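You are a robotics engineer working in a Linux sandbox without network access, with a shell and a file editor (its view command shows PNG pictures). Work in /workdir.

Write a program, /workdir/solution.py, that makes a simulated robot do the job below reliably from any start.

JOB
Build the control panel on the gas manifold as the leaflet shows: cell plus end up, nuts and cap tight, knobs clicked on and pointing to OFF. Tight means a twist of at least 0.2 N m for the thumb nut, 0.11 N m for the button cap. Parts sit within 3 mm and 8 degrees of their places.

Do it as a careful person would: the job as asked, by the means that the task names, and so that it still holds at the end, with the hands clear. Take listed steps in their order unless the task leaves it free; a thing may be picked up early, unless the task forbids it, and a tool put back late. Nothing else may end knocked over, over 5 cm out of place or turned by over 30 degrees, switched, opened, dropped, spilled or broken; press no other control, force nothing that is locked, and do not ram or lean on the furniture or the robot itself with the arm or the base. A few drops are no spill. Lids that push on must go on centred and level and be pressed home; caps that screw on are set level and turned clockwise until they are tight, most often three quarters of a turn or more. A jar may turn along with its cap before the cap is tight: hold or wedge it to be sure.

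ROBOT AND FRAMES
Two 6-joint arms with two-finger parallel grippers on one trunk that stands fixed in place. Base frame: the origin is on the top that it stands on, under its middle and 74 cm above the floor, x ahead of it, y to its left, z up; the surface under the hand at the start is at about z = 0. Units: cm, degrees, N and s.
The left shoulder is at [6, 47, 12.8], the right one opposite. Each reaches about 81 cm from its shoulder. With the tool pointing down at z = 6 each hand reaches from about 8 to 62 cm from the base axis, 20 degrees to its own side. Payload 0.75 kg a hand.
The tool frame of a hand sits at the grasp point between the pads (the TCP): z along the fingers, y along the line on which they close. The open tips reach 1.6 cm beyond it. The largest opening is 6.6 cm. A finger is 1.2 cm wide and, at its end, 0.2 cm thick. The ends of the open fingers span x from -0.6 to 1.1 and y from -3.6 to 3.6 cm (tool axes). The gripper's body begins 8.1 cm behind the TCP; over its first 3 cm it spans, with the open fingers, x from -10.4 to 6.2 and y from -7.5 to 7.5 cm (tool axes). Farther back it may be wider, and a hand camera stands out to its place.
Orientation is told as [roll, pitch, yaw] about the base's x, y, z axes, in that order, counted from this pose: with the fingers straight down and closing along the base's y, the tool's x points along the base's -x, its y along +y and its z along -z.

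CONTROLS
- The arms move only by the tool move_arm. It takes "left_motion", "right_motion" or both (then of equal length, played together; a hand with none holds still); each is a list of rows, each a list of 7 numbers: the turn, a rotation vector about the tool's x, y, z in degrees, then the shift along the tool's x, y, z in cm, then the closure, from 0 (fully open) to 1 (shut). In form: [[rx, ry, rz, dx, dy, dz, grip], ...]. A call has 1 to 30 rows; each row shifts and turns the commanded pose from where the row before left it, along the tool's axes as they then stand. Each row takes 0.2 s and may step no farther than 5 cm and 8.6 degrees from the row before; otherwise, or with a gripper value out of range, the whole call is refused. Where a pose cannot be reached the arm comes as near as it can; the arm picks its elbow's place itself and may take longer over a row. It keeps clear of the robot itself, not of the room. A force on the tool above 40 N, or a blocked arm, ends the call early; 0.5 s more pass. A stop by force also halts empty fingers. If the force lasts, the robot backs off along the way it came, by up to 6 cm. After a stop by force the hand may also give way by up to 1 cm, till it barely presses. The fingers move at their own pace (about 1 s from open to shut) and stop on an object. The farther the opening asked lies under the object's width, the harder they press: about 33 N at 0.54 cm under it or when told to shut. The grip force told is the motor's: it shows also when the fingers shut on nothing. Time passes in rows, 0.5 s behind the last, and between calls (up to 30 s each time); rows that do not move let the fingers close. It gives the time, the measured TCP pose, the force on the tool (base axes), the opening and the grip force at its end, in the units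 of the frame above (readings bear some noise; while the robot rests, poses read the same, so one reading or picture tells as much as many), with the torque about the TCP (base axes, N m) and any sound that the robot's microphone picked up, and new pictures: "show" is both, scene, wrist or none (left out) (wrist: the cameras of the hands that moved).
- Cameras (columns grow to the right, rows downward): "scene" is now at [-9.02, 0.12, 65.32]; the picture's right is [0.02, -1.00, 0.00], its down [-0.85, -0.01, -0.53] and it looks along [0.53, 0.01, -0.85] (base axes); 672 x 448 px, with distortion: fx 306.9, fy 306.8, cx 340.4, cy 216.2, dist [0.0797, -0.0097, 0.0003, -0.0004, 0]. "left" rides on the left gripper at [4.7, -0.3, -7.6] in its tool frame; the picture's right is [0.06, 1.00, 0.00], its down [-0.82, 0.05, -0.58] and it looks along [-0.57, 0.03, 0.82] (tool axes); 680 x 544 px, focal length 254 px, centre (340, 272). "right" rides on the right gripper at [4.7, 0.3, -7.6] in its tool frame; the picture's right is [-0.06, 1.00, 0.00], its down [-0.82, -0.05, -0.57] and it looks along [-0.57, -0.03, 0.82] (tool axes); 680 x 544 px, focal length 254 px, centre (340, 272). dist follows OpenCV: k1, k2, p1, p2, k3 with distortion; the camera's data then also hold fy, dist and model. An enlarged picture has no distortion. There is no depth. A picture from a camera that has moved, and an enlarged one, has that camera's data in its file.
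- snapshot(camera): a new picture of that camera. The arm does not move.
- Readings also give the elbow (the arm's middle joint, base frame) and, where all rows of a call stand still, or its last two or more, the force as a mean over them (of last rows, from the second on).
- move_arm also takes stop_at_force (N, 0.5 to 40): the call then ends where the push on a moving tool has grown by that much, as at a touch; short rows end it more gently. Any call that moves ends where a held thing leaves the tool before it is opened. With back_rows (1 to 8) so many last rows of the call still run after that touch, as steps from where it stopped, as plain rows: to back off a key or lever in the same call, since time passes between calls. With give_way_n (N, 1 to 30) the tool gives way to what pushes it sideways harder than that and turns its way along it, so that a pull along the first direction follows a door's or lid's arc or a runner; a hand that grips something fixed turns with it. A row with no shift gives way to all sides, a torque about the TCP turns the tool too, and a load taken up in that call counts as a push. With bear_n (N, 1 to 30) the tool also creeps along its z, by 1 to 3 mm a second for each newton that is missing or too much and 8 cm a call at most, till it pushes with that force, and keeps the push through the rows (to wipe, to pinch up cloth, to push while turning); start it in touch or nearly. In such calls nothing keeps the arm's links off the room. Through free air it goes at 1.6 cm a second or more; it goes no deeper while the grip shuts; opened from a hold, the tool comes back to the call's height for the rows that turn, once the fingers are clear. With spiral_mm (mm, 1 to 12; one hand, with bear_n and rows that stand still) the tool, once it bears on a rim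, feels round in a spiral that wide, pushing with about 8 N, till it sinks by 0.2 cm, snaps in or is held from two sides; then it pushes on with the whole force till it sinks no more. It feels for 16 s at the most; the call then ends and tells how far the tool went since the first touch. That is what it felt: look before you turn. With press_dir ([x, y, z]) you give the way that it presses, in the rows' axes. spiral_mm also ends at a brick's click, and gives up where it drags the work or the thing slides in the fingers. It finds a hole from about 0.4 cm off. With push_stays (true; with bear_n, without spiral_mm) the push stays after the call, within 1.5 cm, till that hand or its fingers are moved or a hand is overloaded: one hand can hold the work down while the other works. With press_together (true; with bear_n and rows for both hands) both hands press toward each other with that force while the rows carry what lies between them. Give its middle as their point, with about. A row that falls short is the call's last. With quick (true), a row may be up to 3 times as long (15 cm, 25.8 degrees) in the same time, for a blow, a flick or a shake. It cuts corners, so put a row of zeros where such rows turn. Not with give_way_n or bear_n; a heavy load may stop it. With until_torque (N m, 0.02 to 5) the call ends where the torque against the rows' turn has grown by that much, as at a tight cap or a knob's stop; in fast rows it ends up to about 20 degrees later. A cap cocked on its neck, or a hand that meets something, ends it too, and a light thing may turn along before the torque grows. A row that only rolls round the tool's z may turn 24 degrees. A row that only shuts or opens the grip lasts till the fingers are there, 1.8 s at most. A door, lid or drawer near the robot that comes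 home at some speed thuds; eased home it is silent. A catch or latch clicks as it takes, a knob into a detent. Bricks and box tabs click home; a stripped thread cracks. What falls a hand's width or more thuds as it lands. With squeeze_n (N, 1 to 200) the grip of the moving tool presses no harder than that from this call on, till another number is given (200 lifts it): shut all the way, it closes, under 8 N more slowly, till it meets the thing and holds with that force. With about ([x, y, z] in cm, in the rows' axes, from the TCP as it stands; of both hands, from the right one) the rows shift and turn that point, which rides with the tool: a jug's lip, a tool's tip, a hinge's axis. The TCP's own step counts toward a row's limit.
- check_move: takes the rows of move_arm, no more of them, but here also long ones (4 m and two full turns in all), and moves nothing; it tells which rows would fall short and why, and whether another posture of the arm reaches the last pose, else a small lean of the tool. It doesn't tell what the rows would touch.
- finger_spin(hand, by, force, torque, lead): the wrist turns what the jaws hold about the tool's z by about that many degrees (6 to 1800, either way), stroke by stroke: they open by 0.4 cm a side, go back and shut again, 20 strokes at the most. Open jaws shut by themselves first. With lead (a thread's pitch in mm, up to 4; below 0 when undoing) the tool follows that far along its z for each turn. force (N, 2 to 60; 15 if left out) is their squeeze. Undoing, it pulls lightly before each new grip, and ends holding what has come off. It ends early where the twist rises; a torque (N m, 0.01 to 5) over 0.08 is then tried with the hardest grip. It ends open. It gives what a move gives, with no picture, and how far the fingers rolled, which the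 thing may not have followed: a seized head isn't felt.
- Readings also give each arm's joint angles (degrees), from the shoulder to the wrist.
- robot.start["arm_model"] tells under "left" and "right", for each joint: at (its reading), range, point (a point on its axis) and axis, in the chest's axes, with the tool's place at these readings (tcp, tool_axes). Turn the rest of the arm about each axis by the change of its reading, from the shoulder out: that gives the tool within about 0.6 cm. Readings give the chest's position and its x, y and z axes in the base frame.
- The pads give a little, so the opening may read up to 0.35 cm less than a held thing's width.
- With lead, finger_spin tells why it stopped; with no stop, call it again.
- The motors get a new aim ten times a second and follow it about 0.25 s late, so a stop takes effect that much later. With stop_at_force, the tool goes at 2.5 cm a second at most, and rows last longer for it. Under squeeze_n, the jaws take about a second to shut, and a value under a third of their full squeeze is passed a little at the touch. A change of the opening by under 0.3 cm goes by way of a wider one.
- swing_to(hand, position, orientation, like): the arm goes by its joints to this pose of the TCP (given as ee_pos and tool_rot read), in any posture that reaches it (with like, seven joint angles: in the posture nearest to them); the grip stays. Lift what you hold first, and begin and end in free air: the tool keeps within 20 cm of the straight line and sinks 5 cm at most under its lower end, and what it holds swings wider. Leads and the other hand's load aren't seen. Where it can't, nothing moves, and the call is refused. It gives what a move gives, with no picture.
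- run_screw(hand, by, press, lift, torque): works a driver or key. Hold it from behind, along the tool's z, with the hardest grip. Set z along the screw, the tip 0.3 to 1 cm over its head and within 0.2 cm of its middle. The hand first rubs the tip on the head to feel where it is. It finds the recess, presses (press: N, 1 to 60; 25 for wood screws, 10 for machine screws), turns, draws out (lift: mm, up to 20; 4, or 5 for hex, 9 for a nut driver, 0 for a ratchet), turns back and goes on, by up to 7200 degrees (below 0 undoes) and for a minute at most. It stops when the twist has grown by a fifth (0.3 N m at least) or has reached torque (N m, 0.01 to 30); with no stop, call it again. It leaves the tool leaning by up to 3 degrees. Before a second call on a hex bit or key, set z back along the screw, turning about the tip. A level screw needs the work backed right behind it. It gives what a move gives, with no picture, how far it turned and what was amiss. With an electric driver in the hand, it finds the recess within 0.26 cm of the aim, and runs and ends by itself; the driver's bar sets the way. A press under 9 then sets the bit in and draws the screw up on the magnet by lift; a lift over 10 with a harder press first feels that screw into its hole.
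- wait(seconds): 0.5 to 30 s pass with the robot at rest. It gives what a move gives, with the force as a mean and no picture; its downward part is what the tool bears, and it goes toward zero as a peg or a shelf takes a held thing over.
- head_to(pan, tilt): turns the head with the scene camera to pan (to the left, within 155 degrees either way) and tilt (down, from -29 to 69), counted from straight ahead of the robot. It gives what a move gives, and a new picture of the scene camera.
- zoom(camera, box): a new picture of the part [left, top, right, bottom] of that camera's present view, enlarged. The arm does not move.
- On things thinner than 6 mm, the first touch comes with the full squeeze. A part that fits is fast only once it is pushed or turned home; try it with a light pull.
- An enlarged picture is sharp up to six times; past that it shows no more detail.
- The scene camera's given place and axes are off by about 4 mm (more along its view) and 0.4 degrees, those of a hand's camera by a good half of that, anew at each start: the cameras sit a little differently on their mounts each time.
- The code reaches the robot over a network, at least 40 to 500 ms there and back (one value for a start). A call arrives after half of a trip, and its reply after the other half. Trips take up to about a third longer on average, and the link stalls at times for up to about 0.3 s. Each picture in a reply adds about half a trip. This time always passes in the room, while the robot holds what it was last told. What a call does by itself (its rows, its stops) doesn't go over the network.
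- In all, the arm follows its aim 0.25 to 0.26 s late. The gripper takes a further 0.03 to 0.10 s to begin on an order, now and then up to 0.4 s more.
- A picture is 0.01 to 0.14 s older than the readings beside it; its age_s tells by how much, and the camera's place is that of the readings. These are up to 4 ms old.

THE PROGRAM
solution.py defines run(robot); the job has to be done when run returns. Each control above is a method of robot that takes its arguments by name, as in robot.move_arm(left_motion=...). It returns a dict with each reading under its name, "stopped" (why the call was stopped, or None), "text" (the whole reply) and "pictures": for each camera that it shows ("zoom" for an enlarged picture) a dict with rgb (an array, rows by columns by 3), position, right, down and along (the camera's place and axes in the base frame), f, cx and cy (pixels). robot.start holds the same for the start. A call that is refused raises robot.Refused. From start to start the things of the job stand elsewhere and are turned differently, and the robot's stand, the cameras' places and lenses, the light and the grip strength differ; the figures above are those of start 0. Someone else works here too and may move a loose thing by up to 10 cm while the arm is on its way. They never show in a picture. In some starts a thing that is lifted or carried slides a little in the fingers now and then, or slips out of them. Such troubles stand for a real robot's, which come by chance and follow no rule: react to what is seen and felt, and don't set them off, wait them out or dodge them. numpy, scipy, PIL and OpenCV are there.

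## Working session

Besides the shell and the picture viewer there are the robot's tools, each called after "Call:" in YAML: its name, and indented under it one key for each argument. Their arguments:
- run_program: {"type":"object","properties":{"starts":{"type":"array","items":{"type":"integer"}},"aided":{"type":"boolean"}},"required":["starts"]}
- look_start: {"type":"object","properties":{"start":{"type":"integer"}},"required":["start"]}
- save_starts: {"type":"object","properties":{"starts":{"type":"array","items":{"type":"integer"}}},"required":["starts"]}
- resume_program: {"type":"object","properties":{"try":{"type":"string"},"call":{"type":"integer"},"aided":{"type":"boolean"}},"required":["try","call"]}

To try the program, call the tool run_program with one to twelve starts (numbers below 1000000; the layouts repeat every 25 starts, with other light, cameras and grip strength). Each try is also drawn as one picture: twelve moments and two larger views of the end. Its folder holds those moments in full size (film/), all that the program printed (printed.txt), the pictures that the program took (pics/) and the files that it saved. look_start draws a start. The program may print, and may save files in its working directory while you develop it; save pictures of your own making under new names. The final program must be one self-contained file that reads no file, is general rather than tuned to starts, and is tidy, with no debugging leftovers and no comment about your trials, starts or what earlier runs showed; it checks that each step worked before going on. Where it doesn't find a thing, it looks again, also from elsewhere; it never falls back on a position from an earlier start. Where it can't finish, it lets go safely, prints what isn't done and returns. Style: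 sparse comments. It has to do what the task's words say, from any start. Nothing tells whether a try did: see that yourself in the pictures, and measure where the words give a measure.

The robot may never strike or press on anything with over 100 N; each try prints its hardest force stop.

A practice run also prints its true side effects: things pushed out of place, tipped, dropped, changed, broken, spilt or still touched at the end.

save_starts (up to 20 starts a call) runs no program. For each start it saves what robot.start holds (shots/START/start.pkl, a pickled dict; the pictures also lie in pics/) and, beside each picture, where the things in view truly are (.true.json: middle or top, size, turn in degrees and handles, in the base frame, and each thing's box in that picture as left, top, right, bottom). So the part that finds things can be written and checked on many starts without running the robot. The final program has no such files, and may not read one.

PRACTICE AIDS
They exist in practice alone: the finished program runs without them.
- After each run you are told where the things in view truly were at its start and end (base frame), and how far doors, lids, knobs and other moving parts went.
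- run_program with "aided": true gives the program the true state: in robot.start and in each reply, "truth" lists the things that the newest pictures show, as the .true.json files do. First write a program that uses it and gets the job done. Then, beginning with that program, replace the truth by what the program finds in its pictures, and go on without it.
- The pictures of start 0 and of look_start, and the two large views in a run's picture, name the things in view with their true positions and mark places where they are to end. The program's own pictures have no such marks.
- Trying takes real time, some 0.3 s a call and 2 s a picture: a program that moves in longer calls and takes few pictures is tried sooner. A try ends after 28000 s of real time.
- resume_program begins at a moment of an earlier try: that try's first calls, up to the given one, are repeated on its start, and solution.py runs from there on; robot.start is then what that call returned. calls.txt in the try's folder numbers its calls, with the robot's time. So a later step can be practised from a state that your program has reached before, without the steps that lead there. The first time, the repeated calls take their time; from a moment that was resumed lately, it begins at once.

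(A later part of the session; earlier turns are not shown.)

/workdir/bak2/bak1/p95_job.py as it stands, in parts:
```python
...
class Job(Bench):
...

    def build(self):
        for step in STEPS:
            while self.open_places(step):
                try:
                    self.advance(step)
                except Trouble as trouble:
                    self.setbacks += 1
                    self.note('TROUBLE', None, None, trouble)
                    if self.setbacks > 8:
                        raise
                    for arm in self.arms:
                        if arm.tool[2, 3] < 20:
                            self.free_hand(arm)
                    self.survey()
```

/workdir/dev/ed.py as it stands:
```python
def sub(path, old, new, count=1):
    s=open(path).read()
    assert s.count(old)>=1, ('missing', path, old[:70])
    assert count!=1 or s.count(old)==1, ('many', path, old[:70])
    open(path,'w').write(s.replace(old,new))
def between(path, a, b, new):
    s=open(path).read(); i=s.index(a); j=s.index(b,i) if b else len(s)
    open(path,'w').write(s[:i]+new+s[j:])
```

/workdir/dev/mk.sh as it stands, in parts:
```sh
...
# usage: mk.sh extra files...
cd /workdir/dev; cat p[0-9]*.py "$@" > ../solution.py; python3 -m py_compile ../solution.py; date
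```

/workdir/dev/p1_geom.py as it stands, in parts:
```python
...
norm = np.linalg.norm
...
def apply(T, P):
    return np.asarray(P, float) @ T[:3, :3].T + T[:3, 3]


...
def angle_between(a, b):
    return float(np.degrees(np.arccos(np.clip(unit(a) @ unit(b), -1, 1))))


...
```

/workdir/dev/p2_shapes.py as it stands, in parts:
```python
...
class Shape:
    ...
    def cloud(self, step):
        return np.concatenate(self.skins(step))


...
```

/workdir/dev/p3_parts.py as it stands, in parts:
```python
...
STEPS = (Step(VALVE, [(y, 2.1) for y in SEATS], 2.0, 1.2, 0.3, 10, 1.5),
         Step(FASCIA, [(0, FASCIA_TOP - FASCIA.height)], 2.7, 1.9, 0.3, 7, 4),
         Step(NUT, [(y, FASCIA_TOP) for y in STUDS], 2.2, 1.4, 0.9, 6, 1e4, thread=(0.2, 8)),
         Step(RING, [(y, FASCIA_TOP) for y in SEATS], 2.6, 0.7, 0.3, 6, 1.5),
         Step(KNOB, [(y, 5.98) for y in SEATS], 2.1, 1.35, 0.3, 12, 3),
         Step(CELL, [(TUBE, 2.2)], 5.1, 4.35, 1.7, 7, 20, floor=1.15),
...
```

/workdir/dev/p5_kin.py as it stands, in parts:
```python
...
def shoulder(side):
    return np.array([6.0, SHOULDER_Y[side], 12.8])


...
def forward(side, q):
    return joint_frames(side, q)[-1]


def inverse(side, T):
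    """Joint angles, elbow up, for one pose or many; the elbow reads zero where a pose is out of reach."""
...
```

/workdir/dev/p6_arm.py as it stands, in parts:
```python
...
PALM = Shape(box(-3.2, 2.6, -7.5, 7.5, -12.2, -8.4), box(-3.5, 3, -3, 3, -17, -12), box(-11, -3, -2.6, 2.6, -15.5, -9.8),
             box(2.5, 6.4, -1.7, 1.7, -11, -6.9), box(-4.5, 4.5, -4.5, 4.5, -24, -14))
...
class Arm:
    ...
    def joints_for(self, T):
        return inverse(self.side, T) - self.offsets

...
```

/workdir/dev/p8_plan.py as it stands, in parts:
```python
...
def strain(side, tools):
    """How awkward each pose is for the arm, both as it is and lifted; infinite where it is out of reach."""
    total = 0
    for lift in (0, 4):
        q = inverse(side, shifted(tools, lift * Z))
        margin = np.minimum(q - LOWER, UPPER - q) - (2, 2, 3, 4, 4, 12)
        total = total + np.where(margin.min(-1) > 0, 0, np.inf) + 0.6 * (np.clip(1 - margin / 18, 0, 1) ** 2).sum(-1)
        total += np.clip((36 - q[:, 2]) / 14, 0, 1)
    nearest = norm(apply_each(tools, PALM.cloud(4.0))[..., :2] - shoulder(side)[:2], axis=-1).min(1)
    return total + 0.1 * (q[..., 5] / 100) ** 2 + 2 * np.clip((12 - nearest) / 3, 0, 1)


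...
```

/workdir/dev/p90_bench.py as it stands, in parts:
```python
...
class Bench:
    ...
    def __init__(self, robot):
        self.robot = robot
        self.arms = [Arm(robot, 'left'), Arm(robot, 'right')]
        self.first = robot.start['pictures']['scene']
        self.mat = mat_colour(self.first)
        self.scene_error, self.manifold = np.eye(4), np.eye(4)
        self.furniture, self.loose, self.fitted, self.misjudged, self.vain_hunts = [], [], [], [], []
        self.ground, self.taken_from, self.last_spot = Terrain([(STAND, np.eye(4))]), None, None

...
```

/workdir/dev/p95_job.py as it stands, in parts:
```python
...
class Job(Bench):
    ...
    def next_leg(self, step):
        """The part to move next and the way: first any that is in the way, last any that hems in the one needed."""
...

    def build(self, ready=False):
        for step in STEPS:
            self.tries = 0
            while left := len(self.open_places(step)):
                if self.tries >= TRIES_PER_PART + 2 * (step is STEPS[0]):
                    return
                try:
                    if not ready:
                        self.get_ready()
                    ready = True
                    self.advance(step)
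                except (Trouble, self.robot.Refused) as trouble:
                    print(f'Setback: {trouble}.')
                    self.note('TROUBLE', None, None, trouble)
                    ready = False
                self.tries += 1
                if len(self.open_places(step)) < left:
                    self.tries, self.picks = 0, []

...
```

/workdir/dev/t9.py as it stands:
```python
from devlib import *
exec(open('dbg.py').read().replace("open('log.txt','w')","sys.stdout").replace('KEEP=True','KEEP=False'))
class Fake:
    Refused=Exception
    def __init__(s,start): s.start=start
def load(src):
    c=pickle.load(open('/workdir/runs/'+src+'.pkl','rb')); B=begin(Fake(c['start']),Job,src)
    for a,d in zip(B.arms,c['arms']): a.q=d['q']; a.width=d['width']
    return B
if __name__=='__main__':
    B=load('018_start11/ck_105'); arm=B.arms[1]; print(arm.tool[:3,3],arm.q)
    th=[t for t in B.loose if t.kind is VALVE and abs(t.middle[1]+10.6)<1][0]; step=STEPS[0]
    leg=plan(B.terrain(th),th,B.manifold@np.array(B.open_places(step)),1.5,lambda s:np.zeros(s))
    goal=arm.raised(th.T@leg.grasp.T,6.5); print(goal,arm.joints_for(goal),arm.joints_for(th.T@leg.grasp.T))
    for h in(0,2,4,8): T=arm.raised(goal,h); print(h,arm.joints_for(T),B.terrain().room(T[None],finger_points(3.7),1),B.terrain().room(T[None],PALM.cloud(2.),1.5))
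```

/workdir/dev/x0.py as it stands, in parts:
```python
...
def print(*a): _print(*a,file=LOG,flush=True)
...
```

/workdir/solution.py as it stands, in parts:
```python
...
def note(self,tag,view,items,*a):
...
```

```bash
cd /workdir/dev; cat > t32.py <<'E'
from t9 import *
def show(src,step):
    B=load(src); B.picks=[]
    for _ in range(3):
        th,leg=B.next_leg(STEPS[step]); T=th.T@leg.grasp.T; side=B.arms[leg.hand].side
        near=norm(apply(T,PALM.cloud(4.0))[:,:2]-shoulder(side)[:2],axis=1).min()
        R=forward(side,B.arms[leg.hand].joints_for(T))
        near2=norm(apply(R,PALM.cloud(2.0))[:,:2]-shoulder(side)[:2],axis=1).min()
        print(src,th.kind.name,side,'cost %.1f'%leg.cost,'lean %.0f'%angle_between(T[:3,2],-Z),'near %.1f read %.1f'%(near,near2),inverse(side,T).round(),None if leg.stop is None else leg.stop[:3,3],leg.grasp.width)
        B.picks.append((leg.hand,T))
show('030_start57/ck_919',6); show('030_start56/ck_241',0)
E
python3 t32.py
python3 - <<'E'
from ed import *
sub('p8_plan.py',"2 * np.clip((12 - nearest) / 3, 0, 1)","np.interp(nearest, (9.5, 10.5, 12), (9, 1, 0))")
E
python3 t32.py
```

```text
030_start57/ck_919 button cap right cost 3.1 lean 0 near 8.7 read 8.7 [ 55. -13. 146.  -0.  47.  40.] None 3.15
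030_start57/ck_919 button cap right cost 4.1 lean 0 near 8.5 read 8.7 [ 55. -13. 146.  -0.  47.  -5.] None 3.15
030_start57/ck_919 button cap right cost 6.0 lean 0 near 8.7 read 8.7 [ 55. -13. 146.  -0.  47.  40.] None 3.15
030_start56/ck_241 valve right cost 11.2 lean 45 near 9.0 read 9.4 [ -9.   5. 150.  72.  48.  34.] [15.1  0.9  0. ] 2.4
030_start56/ck_241 valve right cost 12.4 lean 45 near 9.3 read 9.7 [  -8.    5.  150.   72.   48. -145.] [ 12.7 -22.1   0. ] 2.4
030_start56/ck_241 valve right cost 14.1 lean 45 near 9.0 read 9.4 [ -9.   5. 150.  72.  48.  34.] [15.1  0.9  0. ] 2.4
030_start57/ck_919 button cap right cost 6.2 lean 23 near 12.1 read 12.2 [ 56.   6. 133.  -2.  64.  -3.] [ 27.9 -18.1   0. ] 3.15
030_start57/ck_919 button cap right cost 7.3 lean 30 near 12.7 read 13.1 [ 38.  10. 131.  12.  67.  16.] [ 27.9 -18.1   0. ] 3.15
030_start57/ck_919 button cap right cost 8.3 lean 23 near 11.5 read 11.7 [ 72.   3. 136. -14.  61. -24.] [ 27.9 -18.1   0. ] 3.15
030_start56/ck_241 valve right cost 13.2 lean 0 near 16.0 read 15.7 [ 34.   2. 132.  -0.  45. -42.] [ 15.2  -21.4    1.12] 2.4
030_start56/ck_241 valve right cost 14.0 lean 0 near 13.6 read 13.9 [ 33.   2. 133.  -0.  45. 137.] [ 12.06 -24.62   1.12] 2.4
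030_start56/ck_241 valve right cost 16.1 lean 0 near 16.0 read 15.7 [ 34.   2. 132.  -0.  45. -42.] [ 15.2  -21.4    1.12] 2.4
```

```bash
cd /workdir/dev; grep -n "note(" p*.py | cut -c1-110; cat p1_geom.py p2_shapes.py
```

```text
p90_bench.py:124:            self.note('calibrated', None, None, arm.side, fingers_seen, calibration.count(arm
p90_bench.py:181:            self.note('locate', view, [(kind.shape, thing.T)], kind.name, round(thing.score, 
p90_bench.py:229:        self.note('look', view, [(kind.shape, found.T)], kind.name, round(found.score, 2), ga
p90_bench.py:250:        self.note('hand', view, [(kind.shape, fit.T)], round(fit.share, 2), gap(fit.T, load.T
p90_bench.py:285:        self.note('grip', None, None, inv(goal)[:3, :3] @ arm.miss(goal, 1.3 * Z)[:3], arm.wi
p90_bench.py:315:            self.note('   step', None, None, gap(arm.tool @ arm.load.T, place), arm.force, pa
p90_bench.py:316:        self.note('lowered', None, None, -miss, arm.force, _, pauses)
p90_bench.py:351:                self.note('TROUBLE setting down', None, None, trouble)
p95_job.py:64:        self.note('site', view, [(shape, fit.T)], round(fit.share, 2), gap(fit.T, guess))
p95_job.py:73:        self.note('mouth', view, [(MOUTH, fit.T), (CELL.shape, arm.tool @ arm.load.T)], round(fi
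p95_job.py:100:        self.note('hover', None, None, arm.miss(goal, load.T[:3, 3]), arm.force)
p95_job.py:120:                self.note('felt', None, None, gap(arm.tool @ arm.load.T, seen), arm.heard, arm.
p95_job.py:128:        self.note('inserted', None, None, step.kind.name, gap(arm.tool @ arm.load.T, seen), arm
p95_job.py:130:        self.note('relaxed', None, None, round(height, 2), gap(arm.tool @ arm.load.T, seen), ar
p95_job.py:159:            self.note('stroke', None, None, stroke, round(arm.q[5]), round(arm.twist, 2), bool(
p95_job.py:182:        self.note('wrench', None, None, angle + 3, round(borne, 2), arm.heard)
p95_job.py:190:        self.note('fitted', view, [(kind.shape, fit.T)], kind.name, round(fit.share, 2), miss)
p95_job.py:215:        self.note('PLAN', None, None, thing.kind.name, arm.side, thing.middle, round(thing.T[2,
p95_job.py:272:                    self.note('TROUBLE', None, None, trouble)
"""Builds the burner panel: valves, fascia, thumb nuts, dial rings, knobs, cell and button cap.

Lengths are in cm, angles in degrees, poses are 4 x 4 matrices.
"""
import contextlib
import copy
import functools
import itertools
import re

import cv2
import numpy as np
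from scipy import ndimage
from scipy.optimize import least_squares
from scipy.spatial import ConvexHull
from scipy.spatial.transform import Rotation

# ---------------------------------------------------------------- geometry

X, Y, Z = np.eye(3)
DOWN = np.diag([-1.0, 1.0, -1.0])
inv = np.linalg.inv
norm = np.linalg.norm


def unit(v):
    return v / np.maximum(norm(v, axis=-1, keepdims=True), 1e-9)


def wrap(angle):
    return (angle + 180) % 360 - 180


def turn(vector):
    return Rotation.from_rotvec(vector, degrees=True).as_matrix()


def turn_of(R):
    return Rotation.from_matrix(R[:3, :3]).as_rotvec(degrees=True)


def pose(p=(0, 0, 0), R=None):
    T = np.eye(4)
    T[:3, 3] = p
    if R is not None:
        T[:3, :3] = R
    return T


def flat_pose(x, y, z=0.0, yaw=0.0):
    return pose((x, y, z), turn(yaw * Z))


def shifted(T, d):
    return pose(d) @ T


def nudged(T, v):
    """T shifted by v[:3] and turned about its own origin by v[3:], both in the outer axes."""
    return pose(T[:3, 3] + v[:3], turn(v[3:]) @ T[:3, :3])


def gap(A, B):
    """The nudge that takes B to A."""
    return np.r_[A[:3, 3] - B[:3, 3], turn_of(A[:3, :3] @ B[:3, :3].T)]


def apply(T, P):
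    return np.asarray(P, float) @ T[:3, :3].T + T[:3, 3]


def apply_each(poses, P):
    return P @ poses[:, :3, :3].transpose(0, 2, 1) + poses[:, None, :3, 3]


def heading(v):
    return float(np.degrees(np.arctan2(v[1], v[0])))


def angle_between(a, b):
    return float(np.degrees(np.arccos(np.clip(unit(a) @ unit(b), -1, 1))))


def swing(a, b):
    """The shortest rotation that takes direction a to b."""
    return turn(unit(np.cross(a, b)) * angle_between(a, b))


def tool_axes(yaw, lean=0.0):
    """Fingers down, camera looking along yaw; lean swings the fingertips forward."""
    return turn(yaw * Z) @ turn(-lean * Y) @ DOWN


# ---------------------------------------------------------------- shapes

def line(a, b, step):
    a, b = np.asarray(a, float), np.asarray(b, float)
    n = max(2, int(norm(b - a) / step))
    return a + np.outer((np.arange(n) + 0.5) / n, b - a), np.tile(unit(b - a), (n, 1))


def circle(centre, r, step):
    a = np.linspace(0, 2 * np.pi, max(12, int(2 * np.pi * r / step)), endpoint=False)
    return (np.asarray(centre, float) + r * np.c_[np.cos(a), np.sin(a), 0 * a],
            np.c_[-np.sin(a), np.cos(a), 0 * a])


def blocks(planes, P, eye):
    """Which sight lines from P to the eye pass through the convex body N x <= b."""
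    N, b = planes
    start, rate = P @ N.T - b, (eye - P) @ N.T
    t = -start / np.where(np.abs(rate) < 1e-9, 1e-9, rate)
    enter = np.where(rate < 0, t, 0).max(1)
    leave = np.where(rate >= 0, t, 1).min(1)
    return leave > enter + 1e-6


class Prism:
    """An upright convex prism; its edges may be rounded."""

    def __init__(self, outline, z0, z1, bevel=0.0, foot=False):
        V = np.c_[np.asarray(outline, float), np.zeros(len(outline))]
        side = unit(np.cross(np.roll(V, -1, 0) - V, Z))
        self.planes = np.r_[side, [Z, -Z]], np.r_[(side * V).sum(1), z1, -z0] - 0.02 - 0.45 * bevel
        self.bounds = V.min(0) + z0 * Z, V.max(0) + z1 * Z
        before = np.roll(side, 1, 0)
        V = V - bevel * (side + before) / (1 + (side * before).sum(1, keepdims=True))
        low, high = V + (z0 + bevel) * Z, V + (z1 - bevel) * Z
        self.bevel, self.grazing, self.rims = bevel, 0 if foot else 0.2, []
        for i in range(len(V)):
            j = (i + 1) % len(V)
            self.rims += [(high[i], high[j], Z, side[i]), (low[i], high[i], before[i], side[i])]
            if foot:
                self.rims.append((low[i], low[j], -Z, side[i]))

    def edges(self, eye, step):
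        for a, b, n1, n2 in self.rims:
            sight = unit(eye - (a + b) / 2)
            f1, f2 = sight @ n1, sight @ n2
            if max(f1, f2) < 0 or norm(b - a) < step:
                continue
            if min(f1, f2) <= self.grazing:
                out = unit(np.cross(b - a, sight))
                out = self.bevel * out * np.sign(out @ (n1 + n2))
                yield (*line(a + out, b + out, step), 1.0)
            elif min(f1, f2) > 0.2:
                out = self.bevel * unit(n1 + n2)
                yield (*line(a + out, b + out, step), 0.3 if self.bevel else 0.7)

    def hides(self, P, eye):
        return blocks(self.planes, P, eye)


def box(x0, x1, y0, y1, z0, z1, **options):
    return Prism([(x0, y0), (x1, y0), (x1, y1), (x0, y1)], z0, z1, **options)


class Lathe:
    """A convex turned body from (radius, height) pairs; a bore makes it a cup open at the top."""

    def __init__(self, profile, bore=None, foot=True, rim=True, creases=0.4, flat=-np.inf):
        self.profile, self.bore, self.foot, self.rim, self.creases, self.flat = profile, bore, foot, rim, creases, flat
        r = max(profile)[0]
        self.bounds = (-r, -r, profile[0][1]), (r, r, profile[-1][1])
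        a = np.linspace(0, 2 * np.pi, 16, endpoint=False)
        N, b = [[Z, -Z]], [[profile[-1][1] - 0.02, -profile[0][1] - 0.02]]
        for (r0, z0), (r1, z1) in zip(profile, profile[1:]):
            slope = (r1 - r0) / (z1 - z0)
            N.append(np.c_[np.cos(a), np.sin(a), np.full(16, -slope)])
            b.append(np.full(16, 0.98 * r0 - 0.02 - slope * z0))
        self.planes = np.concatenate(N), np.concatenate(b)

    def edges(self, e, step):
        found = []
        slopes = [(r1 - r0) / (z1 - z0) for (r0, z0), (r1, z1) in zip(self.profile, self.profile[1:])]
        for i, (r, z) in enumerate(self.profile):
            if i == 0 and not self.foot:
                continue
            P, T = circle((0, 0, z), r, step)
            sight, radial = e - P, P * (1, 1, 0) / r
            below = -sight[:, 2] if i == 0 else (sight * (radial - slopes[i - 1] * Z)).sum(1)
            above = sight[:, 2] if i == len(slopes) else (sight * (radial - slopes[i] * Z)).sum(1)
            rim, crease = below * above <= 0, (below > 0) & (above > 0)
            found += [(P[rim], T[rim], 1.0), (P[crease], T[crease], self.creases)]
        for (r0, z0), (r1, z1), slope in zip(self.profile, self.profile[1:], slopes):
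            c = (r0 + slope * (e[2] - z0)) / max(np.hypot(e[0], e[1]), 1e-6)
            if abs(c) < 1 and z1 - z0 > step:
                for a in np.arctan2(e[1], e[0]) + np.arccos(c) * np.array([1, -1]):
                    d = np.array([np.cos(a), np.sin(a), 0])
                    found.append((*line(r0 * d + z0 * Z, r1 * d + z1 * Z, step), 1.0))
        if self.bore and self.rim and e[2] > self.profile[-1][1]:
            found.append((*circle((0, 0, self.profile[-1][1]), self.bore, step), 0.8))
        return [(P[P[:, 0] > self.flat], T[P[:, 0] > self.flat], w) for P, T, w in found if w]

    def hides(self, P, e):
        hidden = blocks(self.planes, P, e)
        top = self.profile[-1][1]
        if self.bore and e[2] > top:
            through = P + (e - P) * ((top - P[:, 2]) / (e[2] - P[:, 2] + 1e-9))[:, None]
            hidden &= np.maximum(norm(through[:, :2], axis=1), norm(P[:, :2], axis=1)) > self.bore
        return hidden


class Hull:
    """The convex body around some corners; it hides things but shows no edges."""

    def __init__(self, corners):
        self.corners = np.array(corners, float)
        faces = np.unique(ConvexHull(self.corners).equations.round(6), axis=0)
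        self.planes = faces[:, :3], -faces[:, 3]
        self.bounds = self.corners.min(0), self.corners.max(0)

    def edges(self, eye, step):
        return ()

    def hides(self, P, eye):
        return blocks(self.planes, P, eye)


class Mark:
    """A hole's rim or a painted outline on a face that looks up (or down)."""

    planes = None

    def __init__(self, centre, radius=None, outline=None, facing=1, weight=1.0):
        self.centre, self.radius, self.outline = np.asarray(centre, float), radius, outline
        self.facing, self.weight = facing, weight

    def edges(self, eye, step):
        if unit(eye - self.centre)[2] * self.facing < 0.15:
            return
        if self.radius:
            yield (*circle(self.centre, self.radius, step / 2), self.weight)
        else:
            V = self.centre + np.c_[self.outline, np.zeros(len(self.outline))]
            for a, b in zip(V, np.roll(V, -1, 0)):
                yield (*line(a, b, step / 2), self.weight)


class Wire:
    """A straight edge."""

    planes = None

    def __init__(self, a, b, weight=1.0):
        self.ends, self.weight = (a, b), weight

    def edges(self, eye, step):
        yield (*line(*self.ends, step), self.weight)


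class Shape:
    """Bodies and other shapes, each alone or as a pair with its pose."""

    def __init__(self, *items):
        self.members, self.clouds = [], {}
        for item in items:
            item, T = item if isinstance(item, tuple) else (item, np.eye(4))
            inner = item.members if isinstance(item, Shape) else [(item, np.eye(4), None)]
            self.members += [(body, T @ U, inv(T @ U)) for body, U, _ in inner]
        self.solids = [member for member in self.members if member[0].planes]
        self.centres = np.array([apply(T, np.mean(body.bounds, 0)) for body, T, _ in self.solids]).reshape(-1, 3)
        self.radii = np.array([norm(np.subtract(*body.bounds)) / 2 for body, _, _ in self.solids])

    def hides(self, P, eye):
        hidden = np.zeros(len(P), bool)
        arms = self.centres - eye
        near = (arms ** 2).sum(1)[:, None] - (arms @ unit(P - eye).T) ** 2 < self.radii[:, None] ** 2
        for (body, _, back), some in zip(self.solids, near):
            if some.any():
                hidden[some] |= body.hides(apply(back, P[some]), apply(back, eye))
        return hidden

    def edges(self, eye, step):
        """Points, tangents and weights of the edges seen from the eye."""
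        found = [(apply(T, P), D @ T[:3, :3].T, np.full(len(P), w)) for body, T, back in self.members
                 for P, D, w in body.edges(apply(back, eye), step)]
        P, D, w = (np.concatenate(column) for column in zip(*found))
        seen = ~self.hides(P, eye)
        return P[seen], D[seen], w[seen]

    def skins(self, step):
        """For each body, points on its surface about a step apart."""
        if step not in self.clouds:
            self.clouds[step] = [apply(T, skin(body, step)) for body, T, _ in self.solids]
        return self.clouds[step]

    def cloud(self, step):
        return np.concatenate(self.skins(step))


@functools.cache
def skin(body, step):
    axes = [np.linspace(a, b, int((b - a) / step) + 2) for a, b in zip(*body.bounds)]
    P = np.stack(np.meshgrid(*axes), -1).reshape(-1, 3)
    outside = P @ body.planes[0].T - body.planes[1]
    depth, face = outside.max(1), outside.argmax(1)
    return (P - (depth - 0.02)[:, None] * body.planes[0][face])[np.abs(depth) < 0.6 * step]
```

```bash
cd /workdir/dev; cat p4_fit.py p70_calib.py p71_find.py
```

```text
# ---------------------------------------------------------------- fitting shapes to pictures

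class View:
    """A picture with its camera's pose; `blind` marks the pixels that the robot covers."""

    def __init__(self, picture, camera=None):
        rgb = picture['rgb']
        self.f, self.c = picture['f'], np.array([picture['cx'], picture['cy']])
        if 'dist' in picture:
            K = np.array([[self.f, 0, self.c[0]], [0, picture['fy'], self.c[1]], [0, 0, 1]])
            flat = np.array([[self.f, 0, self.c[0]], [0, self.f, self.c[1]], [0, 0, 1]])
            rgb = cv2.undistort(rgb, K, np.array(picture['dist'], float), None, flat)
        self.rgb = rgb
        self.size = np.array(rgb.shape[1::-1])
        self.camera = camera_of(picture) if camera is None else camera
        self.blind = np.zeros(rgb.shape[:2], np.uint8)
        self.cover, self.maps, self.mat = [], {}, None
        r, g, b = cv2.split(cv2.GaussianBlur(rgb.astype(np.float32), (0, 0), 0.7))
        self.tones = cv2.merge([(r + g + b) / 3, 1.6 * (r - g), 0.8 * (g - b)])

    @property
    def eye(self):
        return self.camera[:3, 3]

    def seen_from(self, frame):
        """The same view with its poses told in another frame."""
        view = copy.copy(self)
        view.camera, view.cover = inv(frame) @ self.camera, [(shape, inv(frame) @ T) for shape, T in self.cover]
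        return view

    def project(self, P):
        Q = apply(inv(self.camera), P)
        return Q[..., :2] / np.maximum(Q[..., 2:], 0.3) * self.f + self.c

    def ray(self, uv):
        uv = np.asarray(uv, float)
        return unit(np.concatenate([(uv - self.c) / self.f, np.ones_like(uv[..., :1])], -1)) @ self.camera[:3, :3].T

    def on_level(self, uv, z):
        d = self.ray(uv)
        return self.eye + d * (z - self.eye[2]) / np.minimum(d[..., 2:], -0.02)

    def scale_at(self, p):
        return self.f / max(apply(inv(self.camera), p)[2], 2.0)

    def shows(self, uv, margin=3):
        return ((uv >= margin) & (uv < self.size - 1 - margin)).all(-1)

    def edges(self, shape, T, step):
        """The shape's edge samples that this view shows, in the shape's frame."""
        P, D, w = shape.edges(apply(inv(T), self.eye), step)
        W = apply(T, P)
        keep = self.shows(self.project(W)) & (apply(inv(self.camera), W)[:, 2] > 2) & ~self.hidden(W)
        return P[keep], D[keep], w[keep]

    def add_cover(self, items):
        self.cover = self.cover + [(shape, T) for shape, T in items if self.shows(self.project(apply(T, shape.cloud(0.6)))).any()]
        self.maps.pop('known', None)

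    def hidden(self, P):
        return np.any([np.zeros(len(P), bool)] + [shape.hides(apply(inv(T), P), apply(inv(T), self.eye)) for shape, T in self.cover], 0)

    def sample(self, image, P):
        """The image's values where the points appear, and zero outside it."""
        uv = self.project(P)
        u, v = np.moveaxis(np.clip(np.round(uv), 0, self.size - 1).astype(int), -1, 0)
        return image[v, u] * self.shows(uv)

    def normals(self, W, D):
        uv = self.project(W)
        along = unit(self.project(W + 0.02 * D) - uv)
        return uv, along[:, ::-1] * (1, -1)

    def nearest_edges(self, uv, normal, window):
        """The offset of the likeliest edge along each normal, and how clear it is (0 to 1)."""
        offsets = np.arange(-int(2 * window) - 3, int(2 * window) + 4)
        along = normal[:, ::-1] * (1, -1)
        tones = 0
        for side in (-1.5, 0, 1.5):
            at = ((uv + side * along)[:, None] + offsets[:, None] * normal[:, None]).astype(np.float32)
            tones = tones + cv2.remap(self.tones, at, None, cv2.INTER_LINEAR, borderMode=cv2.BORDER_REPLICATE) / 3
        slope = norm(tones[:, 2:] - tones[:, :-2], axis=-1)
        before, here, after = slope[:, :-2], slope[:, 1:-1], slope[:, 2:]
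        strength = here / (tones[:, 2:-2, 0] + 14)
        clear = strength ** 2 / (strength ** 2 + 0.012) * ((here >= before) & (here >= after))
        k = (clear * strength ** 0.3 * np.exp(-0.5 * (offsets[2:-2] / window) ** 2)).argmax(1)
        a, b, c, clear = (values[np.arange(len(k)), k] for values in (before, here, after, clear))
        return offsets[2:-2][k] + np.clip(0.5 * (a - c) / np.minimum(a - 2 * b + c, -1e-6), -0.5, 0.5), clear

    def silhouette(self, shape, T, step=0.4):
        mask = np.zeros(self.rgb.shape[:2], np.uint8)
        for P in shape.skins(step):
            cv2.fillConvexPoly(mask, cv2.convexHull((8 * self.project(apply(T, P))).astype(np.int32)), 1, shift=3)
        return mask

    def known(self):
        """Marks the pixels that show the robot or other known things."""
        if 'known' not in self.maps:
            masks = [self.silhouette(shape, T, 0.6) for shape, T in self.cover]
            self.maps['known'] = cv2.dilate(np.max([self.blind, *masks], 0), np.ones((3, 3), np.uint8)) > 0
        return self.maps['known']

    def colours(self):
        """Soft masks of the parts' colours, judged against the mat's."""
        if 'colours' not in self.maps:
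            r, g, b = cv2.split(np.log((cv2.GaussianBlur(self.rgb.astype(np.float32), (0, 0), 1) + 4) / self.mat))
            light, red, yellow = (r + g + b) / 3, r - g, g - b
            green = (np.abs(red) < 0.05) & (np.abs(yellow) < 0.06) & (light > -0.9)
            if green.mean() > 0.03:
                light -= np.percentile(light[green], 60)

            def over(x, level, width):
                return np.clip((x - level) / width + 0.5, 0, 1)

            plain = over(0.12, yellow, 0.1) * over(red, 0.1, 0.08) * over(0.5, red, 0.1)
            self.maps['colours'] = {
                'brass': over(yellow, 0.42, 0.12) * over(red, 0.15, 0.1), 'red': over(red, 0.7, 0.2) * over(0.3, yellow, 0.2),
                'blue': over(-yellow - red / 2, 0.36, 0.15), 'black': plain * over(-0.42, light, 0.25),
                'steel': plain * over(light, -0.7, 0.25) * over(0.02, yellow, 0.06)}
        return self.maps['colours']

    def edge_maps(self, blur):
        """Soft maps of where edges of eight directions lie."""
        if blur in self.maps:
            return self.maps[blur]
        tones = cv2.GaussianBlur(self.tones, (0, 0), max(0.6, blur / 3))
        gain = max(1, blur / 3) / 4 / (tones[..., :1] + 14)
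        gx, gy = (cv2.Sobel(tones, cv2.CV_32F, *d) * gain for d in ((1, 0), (0, 1)))
        size = np.sqrt((gx * gx + gy * gy).sum(-1)) + 1e-6
        maps = []
        for a in np.arange(8) * np.pi / 8:
            share = ((np.float32(np.cos(a)) * gx + np.float32(np.sin(a)) * gy) ** 2).sum(-1) / size ** 2
            strength = cv2.GaussianBlur(share ** 4 * size ** 2 / (size ** 2 + 0.012), (0, 0), blur / 2)
            maps.append(strength - cv2.blur(strength, (int(6 * blur) | 1,) * 2))
        self.maps[blur] = np.array(maps) * (self.blind == 0)
        return self.maps[blur]


def camera_of(picture):
    axes = np.array([picture['right'], picture['down'], picture['along']]).T
    return pose(picture['position'], Rotation.from_matrix(axes).as_matrix())


def mat_colour(picture):
    rgb = picture['rgb'].reshape(-1, 3).astype(np.float32) + 4
    green = rgb[:, 1] / np.sqrt(rgb[:, 0] * rgb[:, 2])
    return np.median(rgb[(green > np.percentile(green, 90)) & (rgb[:, 1] > 50)], 0)


class Fit:
    """A fitted pose, the share of its edges that were found, and the information on its nudge."""

    def __init__(self, T, share=0.0, count=0, information=None):
        self.T, self.share, self.count, self.information = T, share, count, information


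def edge_scores(view, shape, poses, blur, step):
    """How well the shape's edges lie on the picture's at each pose; all poses are near the first."""
    P, D, w = view.edges(shape, poses[0], step)
    maps = view.edge_maps(blur)
    scores = []
    for chunk in np.array_split(poses, len(poses) // 400 + 1):
        uv = view.project(apply_each(chunk, P))
        d = view.project(apply_each(chunk, P + 0.02 * D)) - uv
        k = np.round(np.arctan2(d[..., 1], d[..., 0]) * 8 / np.pi + 4).astype(int) % 8
        u, v = np.moveaxis(np.clip(np.round(uv), 0, view.size - 1).astype(int), -1, 0)
        scores.append((maps[k, v, u] * view.shows(uv)) @ w)
    return np.concatenate(scores)


def search(view, shape, poses, blur, step, best=1):
    return poses[np.argsort(-edge_scores(view, shape, poses, blur, step), kind='stable')[:best]]


def refine(views, shape, T, spread, reach=8, step=0.3, prior=None, finest=1.5):
    """Pulls the shape's edges onto those in the views; spread is the doubt on each part of a nudge."""
    prior = T if prior is None else prior
    stiffness = np.diag(1 / np.square(np.maximum(spread, 1e-4)))
    for window in np.geomspace(max(reach, finest), finest, 7):
        rows, found, total = [], 0.0, 0.0
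        for view in views:
            P, D, w = view.edges(shape, T, step)
            if not len(P):
                continue
            uv, n = view.normals(apply(T, P), D @ T[:3, :3].T)
            at, clear = view.nearest_edges(uv, n, window)
            rows.append((view, P, n, uv + at[:, None] * n, w * clear))
            found += (w * (clear > 0.2) * (np.abs(at) < 1.2 * finest)).sum()
            total += w.sum()
        if total < 6:
            return Fit(prior)
        for _ in range(3):
            H, slope = np.zeros((6, 6)), np.zeros(6)
            for view, P, n, target, w in rows:
                W = apply(T, P)
                Q = apply(inv(view.camera), W)
                miss = ((view.project(W) - target) * n).sum(1)
                pull = np.c_[n, -(n * Q[:, :2]).sum(1) / Q[:, 2]] * view.f / Q[:, 2:] @ view.camera[:3, :3].T
                J = np.c_[pull, np.radians(np.cross(W - T[:3, 3], pull))]
                weight = w / (1 + (miss / (0.6 * window)) ** 2) ** 2 * min(1, 40 / w.sum().clip(1)) / (0.5 * window) ** 2
                H += J.T @ (J * weight[:, None])
                slope += J.T @ (weight * miss)
            T = nudged(T, -np.linalg.solve(H + stiffness, slope + stiffness @ gap(T, prior)))
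    return Fit(T, found / total, total, H)


def grid(T, spans, steps):
    """T itself, then nudges of it on a grid."""
    axes = [np.arange(-int(s / d), int(s / d) + 1) * d for s, d in zip(spans, steps)]
    v = np.r_[np.zeros((1, 6)), np.stack(np.meshgrid(*axes), -1).reshape(-1, 6)]
    poses = np.tile(T, (len(v), 1, 1))
    poses[:, :3, 3] += v[:, :3]
    poses[:, :3, :3] = turn(v[:, 3:]) @ T[:3, :3]
    return poses


# ---------------------------------------------------------------- calibration

class Calibration:
    """Finds the joints' offsets, the hand cameras' places and the manifold's pose from sightings."""

    DOUBT = np.r_[0.7, 0.5, 0.5, np.tile([1.5, 1.5, 1.5, 3, 3, 5, 0.25, 0.25, 0.25, 0.25, 0.25, 0.25], 2)]
    PLAY = np.diag(np.square([0.08, 0.08, 0.08, 0.3, 0.3, 0.3]))

    def __init__(self, arms, manifold):
        self.arms, self.first_guess, self.manifold = arms, manifold, manifold
        self.sightings, self.values = [], np.zeros(27)

    def see_fingers(self, arm, view):
        view.camera, view.cover = arm.given_mount, []
        view.blind[:] = 0
        shape = finger_outlines(view.width)
        guess = search(view, shape, grid(np.eye(4), [0.7] * 3 + [0] * 3, [0.07] * 3 + [1] * 3), 6, 0.15)[0]
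        fit = refine([view], shape, guess, [0.3] * 3 + [0.25] * 3, reach=8, step=0.08, prior=np.eye(4))
        if fit.share > 0.7:
            doubt = inv(fit.information + 1e-3 * np.eye(6)) + np.diag(np.square([0.04, 0.02, 0.04, 0.1, 0.1, 0.1]))
            self.add(arm, None, view.camera, fit.T, doubt)
        return fit.share > 0.7

    def see_manifold(self, arm, view, shape):
        hand = view.tool @ pose(-8 * Z)
        span = (1.5, 1.5, 2) if self.count(arm) >= 2 else (5, 5, 10)
        guesses = hand @ grid(np.eye(4), (0, 0, 0, *span), (1, 1, 1, 0.5, 0.5, 1)) @ inv(hand) @ self.manifold
        fit = max((refine([view], shape, T, [3, 3, 3, 6, 6, 6], reach=10)
                   for T in search(view, shape, guesses, 7, 0.8, best=45)[::15]), key=lambda f: f.share)
        fit = refine([view], shape, fit.T, [3, 3, 3, 6, 6, 6], reach=3, step=0.2)
        if fit.share > 0.7:
            lever = np.eye(6)
            lever[:3, 3:] = np.radians(np.cross(np.eye(3), fit.T[:3, 3] - view.tool[:3, 3])).T
            self.add(arm, view.q, view.camera, fit.T, inv(fit.information) + lever @ self.PLAY @ lever.T)
        return fit

    def count(self, arm):
        return sum(who is arm and q is not None for who, q, *_ in self.sightings)

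    def add(self, arm, q, camera, T, doubt):
        self.sightings.append((arm, q, camera, T, np.linalg.cholesky(inv(doubt)).T))
        self.values = least_squares(self.misses, self.values, loss='soft_l1', x_scale=self.DOUBT, ftol=1e-4).x
        self.misses(self.values)

    def misses(self, values):
        self.manifold = nudged(self.first_guess, np.r_[values[:2], 0, 0, 0, values[2]])
        for arm, own in zip(self.arms, values[3:].reshape(2, 12)):
            arm.offsets, arm.mount = own[:6].copy(), nudged(arm.given_mount, own[6:])
        found = [values / self.DOUBT]
        for arm, q, camera, T, weight in self.sightings:
            seen = np.eye(4) if q is None else inv(forward(arm.side, q + arm.offsets)) @ self.manifold
            found.append(weight @ gap(camera @ inv(arm.mount) @ seen, T))
        return np.concatenate(found)


# ---------------------------------------------------------------- finding things

ON_TABLE = [1, 1, 0.01, 0.01, 0.01, 15]


def agreement(view, kind, T):
    """How well the part's colour fills its outline and ends there, from -1 to 1."""
    inside = view.silhouette(kind.body, T)
    reach = 2 * int(0.3 * view.scale_at(T[:3, 3])) + 3
    around = cv2.dilate(inside, np.ones((reach, reach), np.uint8)) > inside
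    colour, clear = view.colours()[kind.colour], (view.blind | view.silhouette(kind.trim, T)) == 0
    v, u = (index[::7] for index in np.nonzero(clear & (inside > 0)))
    if len(u) < 4:
        return 0.0
    front = norm(apply(T, kind.middle) - view.eye) - min(kind.radius, kind.height / 2)
    inside = colour[v, u][~view.hidden(view.eye + front * view.ray(np.c_[u, v]))]
    around = colour[clear & around & ~view.known()]
    return inside.sum() / max(len(inside), len(u) / 3) - around.sum() / (len(around) + 20)


def read_pointer(view, T):
    """The knob's pose, turned to where its white line is."""
    a, r = np.meshgrid(np.radians(np.arange(360)), np.linspace(0.45, 1.35, 10), indexing='ij')
    P = np.stack([r * np.cos(a), r * np.sin(a), np.full(a.shape, KNOB.height)], -1)
    light = cv2.remap(view.tones, view.project(apply(T, P)).astype(np.float32), None, cv2.INTER_LINEAR)[..., 0]
    light = ndimage.gaussian_filter1d(light.mean(1), 4, mode='wrap')
    return T @ flat_pose(0, 0, 0, light.argmax()) if light.max() > 1.5 * np.median(light) else T


def settle(view, kind, T, spread, reach=0.45, prior=None):
    """Fits a part near T; reach is in cm."""
    scale = view.scale_at(T[:3, 3])
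    if kind is KNOB:
        T = read_pointer(view, refine([view], KNOB.body, T, spread, max(3, reach * scale), 5 / scale, prior).T)
        reach, prior = reach / 2, None if prior is None else pose(prior[:3, 3], swing(T[:3, 2], prior[:3, 2]) @ T[:3, :3])
    return refine([view], kind.shape, T, spread, max(3, reach * scale), np.clip(5 / scale, 0.08, 0.25), prior, max(1.5, kind.ribs * scale))


def identify(view, kind, guesses, span, spread=ON_TABLE):
    """The best fit of a part among guesses of its pose, each of which may be `span` off."""
    scale = view.scale_at(guesses[0][:3, 3])
    blur = float(np.clip(round(0.3 * scale), 3, 12))
    step = 0.6 * blur / scale
    leads = []
    for T in guesses:
        poses = grid(T, [span, span, 0, 0, 0, 0], [step, step, 1, 1, 1, 1])
        scores = edge_scores(view, kind.shape, poses, blur, max(0.3, kind.radius / 20))
        leads.append((scores.max(), poses[scores.argmax()]))
    leads = sorted(leads, key=lambda lead: -lead[0])[:16]
    leads = sorted(leads, key=lambda lead: -lead[0] * (0.3 + agreement(view, kind, lead[1])))[:5]
    fits = [settle(view, kind, T, spread) for _, T in leads]
    return max((Thing(kind, f.T, f.share + agreement(view, kind, f.T) - 0.2 * (f.T[2, 2] < 0.9)) for f in fits), key=lambda thing: thing.score)


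def resting_poses(kind, x, y):
    return [flat_pose(x, y, 0, yaw) @ rest for rest in kind.rests
            for yaw in (range(0, 360, 15) if kind is VALVE or abs(rest[2, 2]) < 0.9 else [0])]


def seeds(view, kind):
    """Places on the table where the picture shows a patch of the part's colour and size."""
    cell = 0.3
    P = np.stack(np.meshgrid(np.arange(-4, 76, cell), np.arange(-66, 62, cell), [min(kind.height / 2, 1.6)], indexing='ij'), -1)[:, :, 0]
    uv = view.project(P)
    colour = view.colours()[kind.colour] * ~view.known()
    colour = cv2.remap(colour, uv.astype(np.float32), None, cv2.INTER_LINEAR)
    size = min(kind.radius, 1.3 if kind is VALVE else 9) / cell
    patch = cv2.GaussianBlur(colour, (0, 0), 0.6 * size) - cv2.GaussianBlur(colour, (0, 0), 1.8 * size)
    peaks = (patch == ndimage.maximum_filter(patch, int(2.2 * size) | 1)) & (patch > 0.09)
    return P[peaks & view.shows(uv, 6)]


def find_parts(views, kinds):
    """All parts of these kinds that lie on the table in the views, the clearest first."""
    places = [(kind, p) for view in views for kind in kinds for p in seeds(view, kind)]
    things, tried = [], []
    for kind, p in places:
        if any(kind is other and norm(p - q) < 1.2 for other, q in tried):
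            continue
        tried.append((kind, p))
        view = max(views, key=lambda v: np.min([v.project(p), v.size - v.project(p)]))
        things.append(identify(view, kind, resting_poses(kind, *p[:2]), 1.5))
    found = []
    for thing in sorted(things, key=lambda thing: -thing.score):
        if thing.score > 1.1 and all(norm(thing.middle - other.middle) > 2.4 for other in found):
            found.append(thing)
    return found


def patches(view, kind):
    """The pixels at the middle of the largest unexplained patches of the part's colour and size."""
    mask = ndimage.binary_opening((view.colours()[kind.colour] > 0.5) & ~view.known(), iterations=2)
    _, _, stats, centres = cv2.connectedComponentsWithStats(mask.astype(np.uint8))
    sizes = [area / (view.scale_at(view.on_level(uv, 2)) ** 2) for area, uv in zip(stats[:, 4], centres)]
    full = 3 * kind.radius * max(kind.radius, kind.height / 2)
    return [centres[i] for i in np.argsort(sizes)[::-1] if i and 0.1 * full < sizes[i] < 2 * full][:3]


def attitudes(spins):
    """Rotations about 15 degrees apart, with so many spins about z for each direction of z."""
    k = np.arange(180)
    angles = [(137.5 * i, np.degrees(np.arccos(1 - i / 89.5)), 360 * j / spins) for i in k for j in range(spins)]
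    return Rotation.from_euler('ZYZ', angles, degrees=True).as_matrix()


def best_shift(views, kind, T, spans, step):
    """The best match of the part's edges in all views among shifts of T, with its score."""
    poses = grid(T, [*spans, 0, 0, 0], [step] * 6)
    blur = float(np.clip(round(step * views[0].scale_at(T[:3, 3])), 3, 12))
    scores = sum(edge_scores(view, kind.shape, poses, blur, max(0.3, kind.radius / 12)) for view in views)
    return scores.max(), poses[scores.argmax()]


def coloured(views, kind, P, blur):
    """How surely all views show the part's colour at the points; blur is in cm."""
    sigma = blur * views[0].scale_at(P.reshape(-1, 3).mean(0))
    masks = [cv2.GaussianBlur(view.colours()[kind.colour] * (view.blind == 0), (0, 0), sigma) for view in views]
    return np.prod([view.sample(mask, P) + 0.05 for view, mask in zip(views, masks)], 0)


def rough_poses(views, kind, near):
    """Scored guesses of a part's pose near a point."""
    if kind is FASCIA:
        leads = [best_shift(views, kind, flat_pose(*near[:2], 3.5, yaw), [7, 7, 3.6], 0.5) for yaw in range(-30, 31, 3)]
        return leads + [(score, T @ flat_pose(0, 0, 0, 180)) for score, T in leads]
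    body = kind.body.cloud(0.35)
    body, core, middle = body - body.mean(0), body.mean(0), flat_pose(*near[:2], 4.5)
    P = grid(middle, [4.5, 4.5, 4, 0, 0, 0], [0.25] * 6)[:, :3, 3]
    unknown = np.mean([view.sample(~view.known(), P) for view in views], 0)
    centres = [P[(coloured(views, kind, P, 0.6 * min(kind.radius, 1.5)) * (0.5 + unknown)).argmax()]]
    if kind is RING:
        centres.append(apply(best_shift(views, kind, middle, [4.5] * 3, 0.3)[1], core))
    turns, leads = attitudes(24 if kind is VALVE else 1), []
    for centre in centres:
        filled = coloured(views, kind, centre + body @ turns.transpose(0, 2, 1), 0.2) @ (body ** 2).sum(1)
        leads += [best_shift(views, kind, pose(centre - R @ core, R), [0.61] * 3, 0.3) for R in turns[np.argsort(-filled)[:180]]]
    return leads


def find_anyhow(views, kind, near, places):
    """A part that lies in any way near a point, or sits in one of the places, from views of several sides."""
    scale, things = views[0].scale_at(near), []
    leads = [(T, False) for _, T in sorted(rough_poses(views, kind, near), key=lambda lead: -lead[0])[:16]]
    for T, placed in leads + [(shifted(T, height * Z), True) for T in places for height in (0, 0.5, 1)]:
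        fit = refine(views, kind.body if kind is KNOB else kind.shape, T, [0.3] * 3 + [3] * 3 if placed else [1] * 3 + [15] * 3,
                     max(8, 0.45 * scale), 0.15, finest=max(1.5, 0.08 * scale))
        thing = Thing(kind, read_pointer(views[0], fit.T) if kind is KNOB else fit.T, studied=True)
        if fit.share > 0.55 and thing.floor > -0.5:
            colour = 0.4 if placed and kind is CELL else np.mean([agreement(view, kind, fit.T) for view in views])
            thing.score = fit.share + colour + 0.1 * placed
        things.append(thing)
    return max(things, key=lambda thing: thing.score)


def find_fixed(view, shape, T, spans):
    guess = search(view, shape, grid(T, [*spans[:2], 0, 0, 0, spans[2]], [0.5, 0.5, 1, 1, 1, 1.5]), 2.5, 0.8)[0]
    return refine([view], shape, guess, [2, 2, 0.01, 0.01, 0.01, 3], reach=3)


def find_fascia(whole, tiles):
    poses = np.concatenate([grid(flat_pose(24, 0, 0, yaw), [20, 24, 0, 0, 0, 0], [0.6, 0.6, 1, 1, 1, 1]) for yaw in range(-45, 46, 2)])
    fits, tried = [], []
    for T in search(whole, FASCIA.body, poses, 2.5, 1.5, best=600):
        if len(tried) < 8 and all(norm(gap(T, other) / (1, 1.5, 1, 1, 1, 4)) > 1 for other in tried):
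            tried.append(T)
            fits += [refine(tiles, FASCIA.shape, T @ flat_pose(0, 0, 0, yaw), ON_TABLE, reach=10) for yaw in (0, 180)]
    return max((Thing(FASCIA, fit.T, fit.share + agreement(whole, FASCIA, fit.T)) for fit in fits), key=lambda thing: thing.score)
```

```bash
cd /workdir/dev; python3 - <<'E'
from ed import *
sub('p90_bench.py',"""            except (Trouble, self.robot.Refused) as trouble:
                self.note('TROUBLE setting down', None, None, trouble)
""","""            except self.setbacks as trouble:
                print(f'Setback while putting down: {trouble}.')
                self.note('TROUBLE setting down', None, None, trouble)
""")
sub('p90_bench.py',"""        self.robot = robot
        self.arms""","""        self.robot = robot
        self.setbacks = (Trouble, robot.Refused, ValueError)  # a fit may break down on a bad picture
        self.arms""")
sub('p95_job.py',"except (Trouble, self.robot.Refused) as trouble:","except self.setbacks as trouble:",2)
sub('p95_job.py',"self.note('TROUBLE', None, None, trouble)","self.note('TROUBLE', None, None, trouble, traceback.format_exc()[-700:] if isinstance(trouble, ValueError) else '')")
E
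cat > final.py <<'E'
"""Writes the tidy ../solution.py from the p*.py files."""
import glob,re,py_compile,ast
s=''.join(open(f).read() for f in sorted(glob.glob('p[0-9]*.py'),key=lambda f:(f.split('_')[0][1:]+'0')[:2]))
s=s.replace("        for view in views:\n            self.note('locate'","            self.note('locate'")
s=re.sub(r"(?m)^ *self\.note\(.*\n","",s)
a="    def build(self, ready=False):\n"; assert a in s
s=s.replace(a,"    def build(self):\n        ready = False\n")
assert 'note' not in s
s=s.rstrip('\n')+'\n'
open('../solution.py','w').write(s); py_compile.compile('../solution.py',doraise=True)
t=ast.parse(s); words=re.findall(r'\w+',s)
from collections import Counter
c=Counter(words)
names={n.name for n in ast.walk(t) if isinstance(n,(ast.FunctionDef,ast.ClassDef))}|{n.id for n in ast.walk(t) if isinstance(n,ast.Name) and isinstance(n.ctx,ast.Store)}|{n.attr for n in ast.walk(t) if isinstance(n,ast.Attribute) and isinstance(n.ctx,ast.Store)}
print('used once:',[n for n in names if c[n]<2])
stores={n.attr for n in ast.walk(t) if isinstance(n,ast.Attribute) and isinstance(n.ctx,ast.Store)}; loads={n.attr for n in ast.walk(t) if isinstance(n,ast.Attribute) and isinstance(n.ctx,ast.Load)}
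print('attrs never read:',stores-loads)
for f in ast.walk(t):
    if isinstance(f,ast.FunctionDef):
        st={n.id for n in ast.walk(f) if isinstance(n,ast.Name) and isinstance(n.ctx,ast.Store)}|{a.arg for a in f.args.args}; ld={n.id for n in ast.walk(f) if isinstance(n,ast.Name) and isinstance(n.ctx,ast.Load)}
        if st-ld-{'_','self'}: print(f.name,st-ld-{'_','self'})
print(len(s.split('\n')),'lines; longest',max(map(len,s.split('\n'))), 'over 130:',sum(len(l)>130 for l in s.split('\n')))
E
python3 final.py; grep -n "wrap(\|\.count\b" ../solution.py | cut -c1-140; ls p[0-9]*.py | tr '\n' ' '
```

```text
used once: ['run']
attrs never read: {'cost'}
edges {'step', 'eye'}
edges {'eye'}
2017 lines; longest 149 over 130: 17
30:def wrap(angle):
594:        self.T, self.share, self.count, self.information = T, share, count, information
1012:        span = (1.5, 1.5, 2) if self.count(arm) >= 2 else (5, 5, 10)
1503:            if calibration.count(arm) < 3:
1973:            if self.lacking(kind) > 0 and self.vain_hunts.count(kind) < 3:
p1_geom.py p2_shapes.py p3_parts.py p4_fit.py p5_kin.py p6_arm.py p70_calib.py p71_find.py p8_plan.py p90_bench.py p95_job.py 
```

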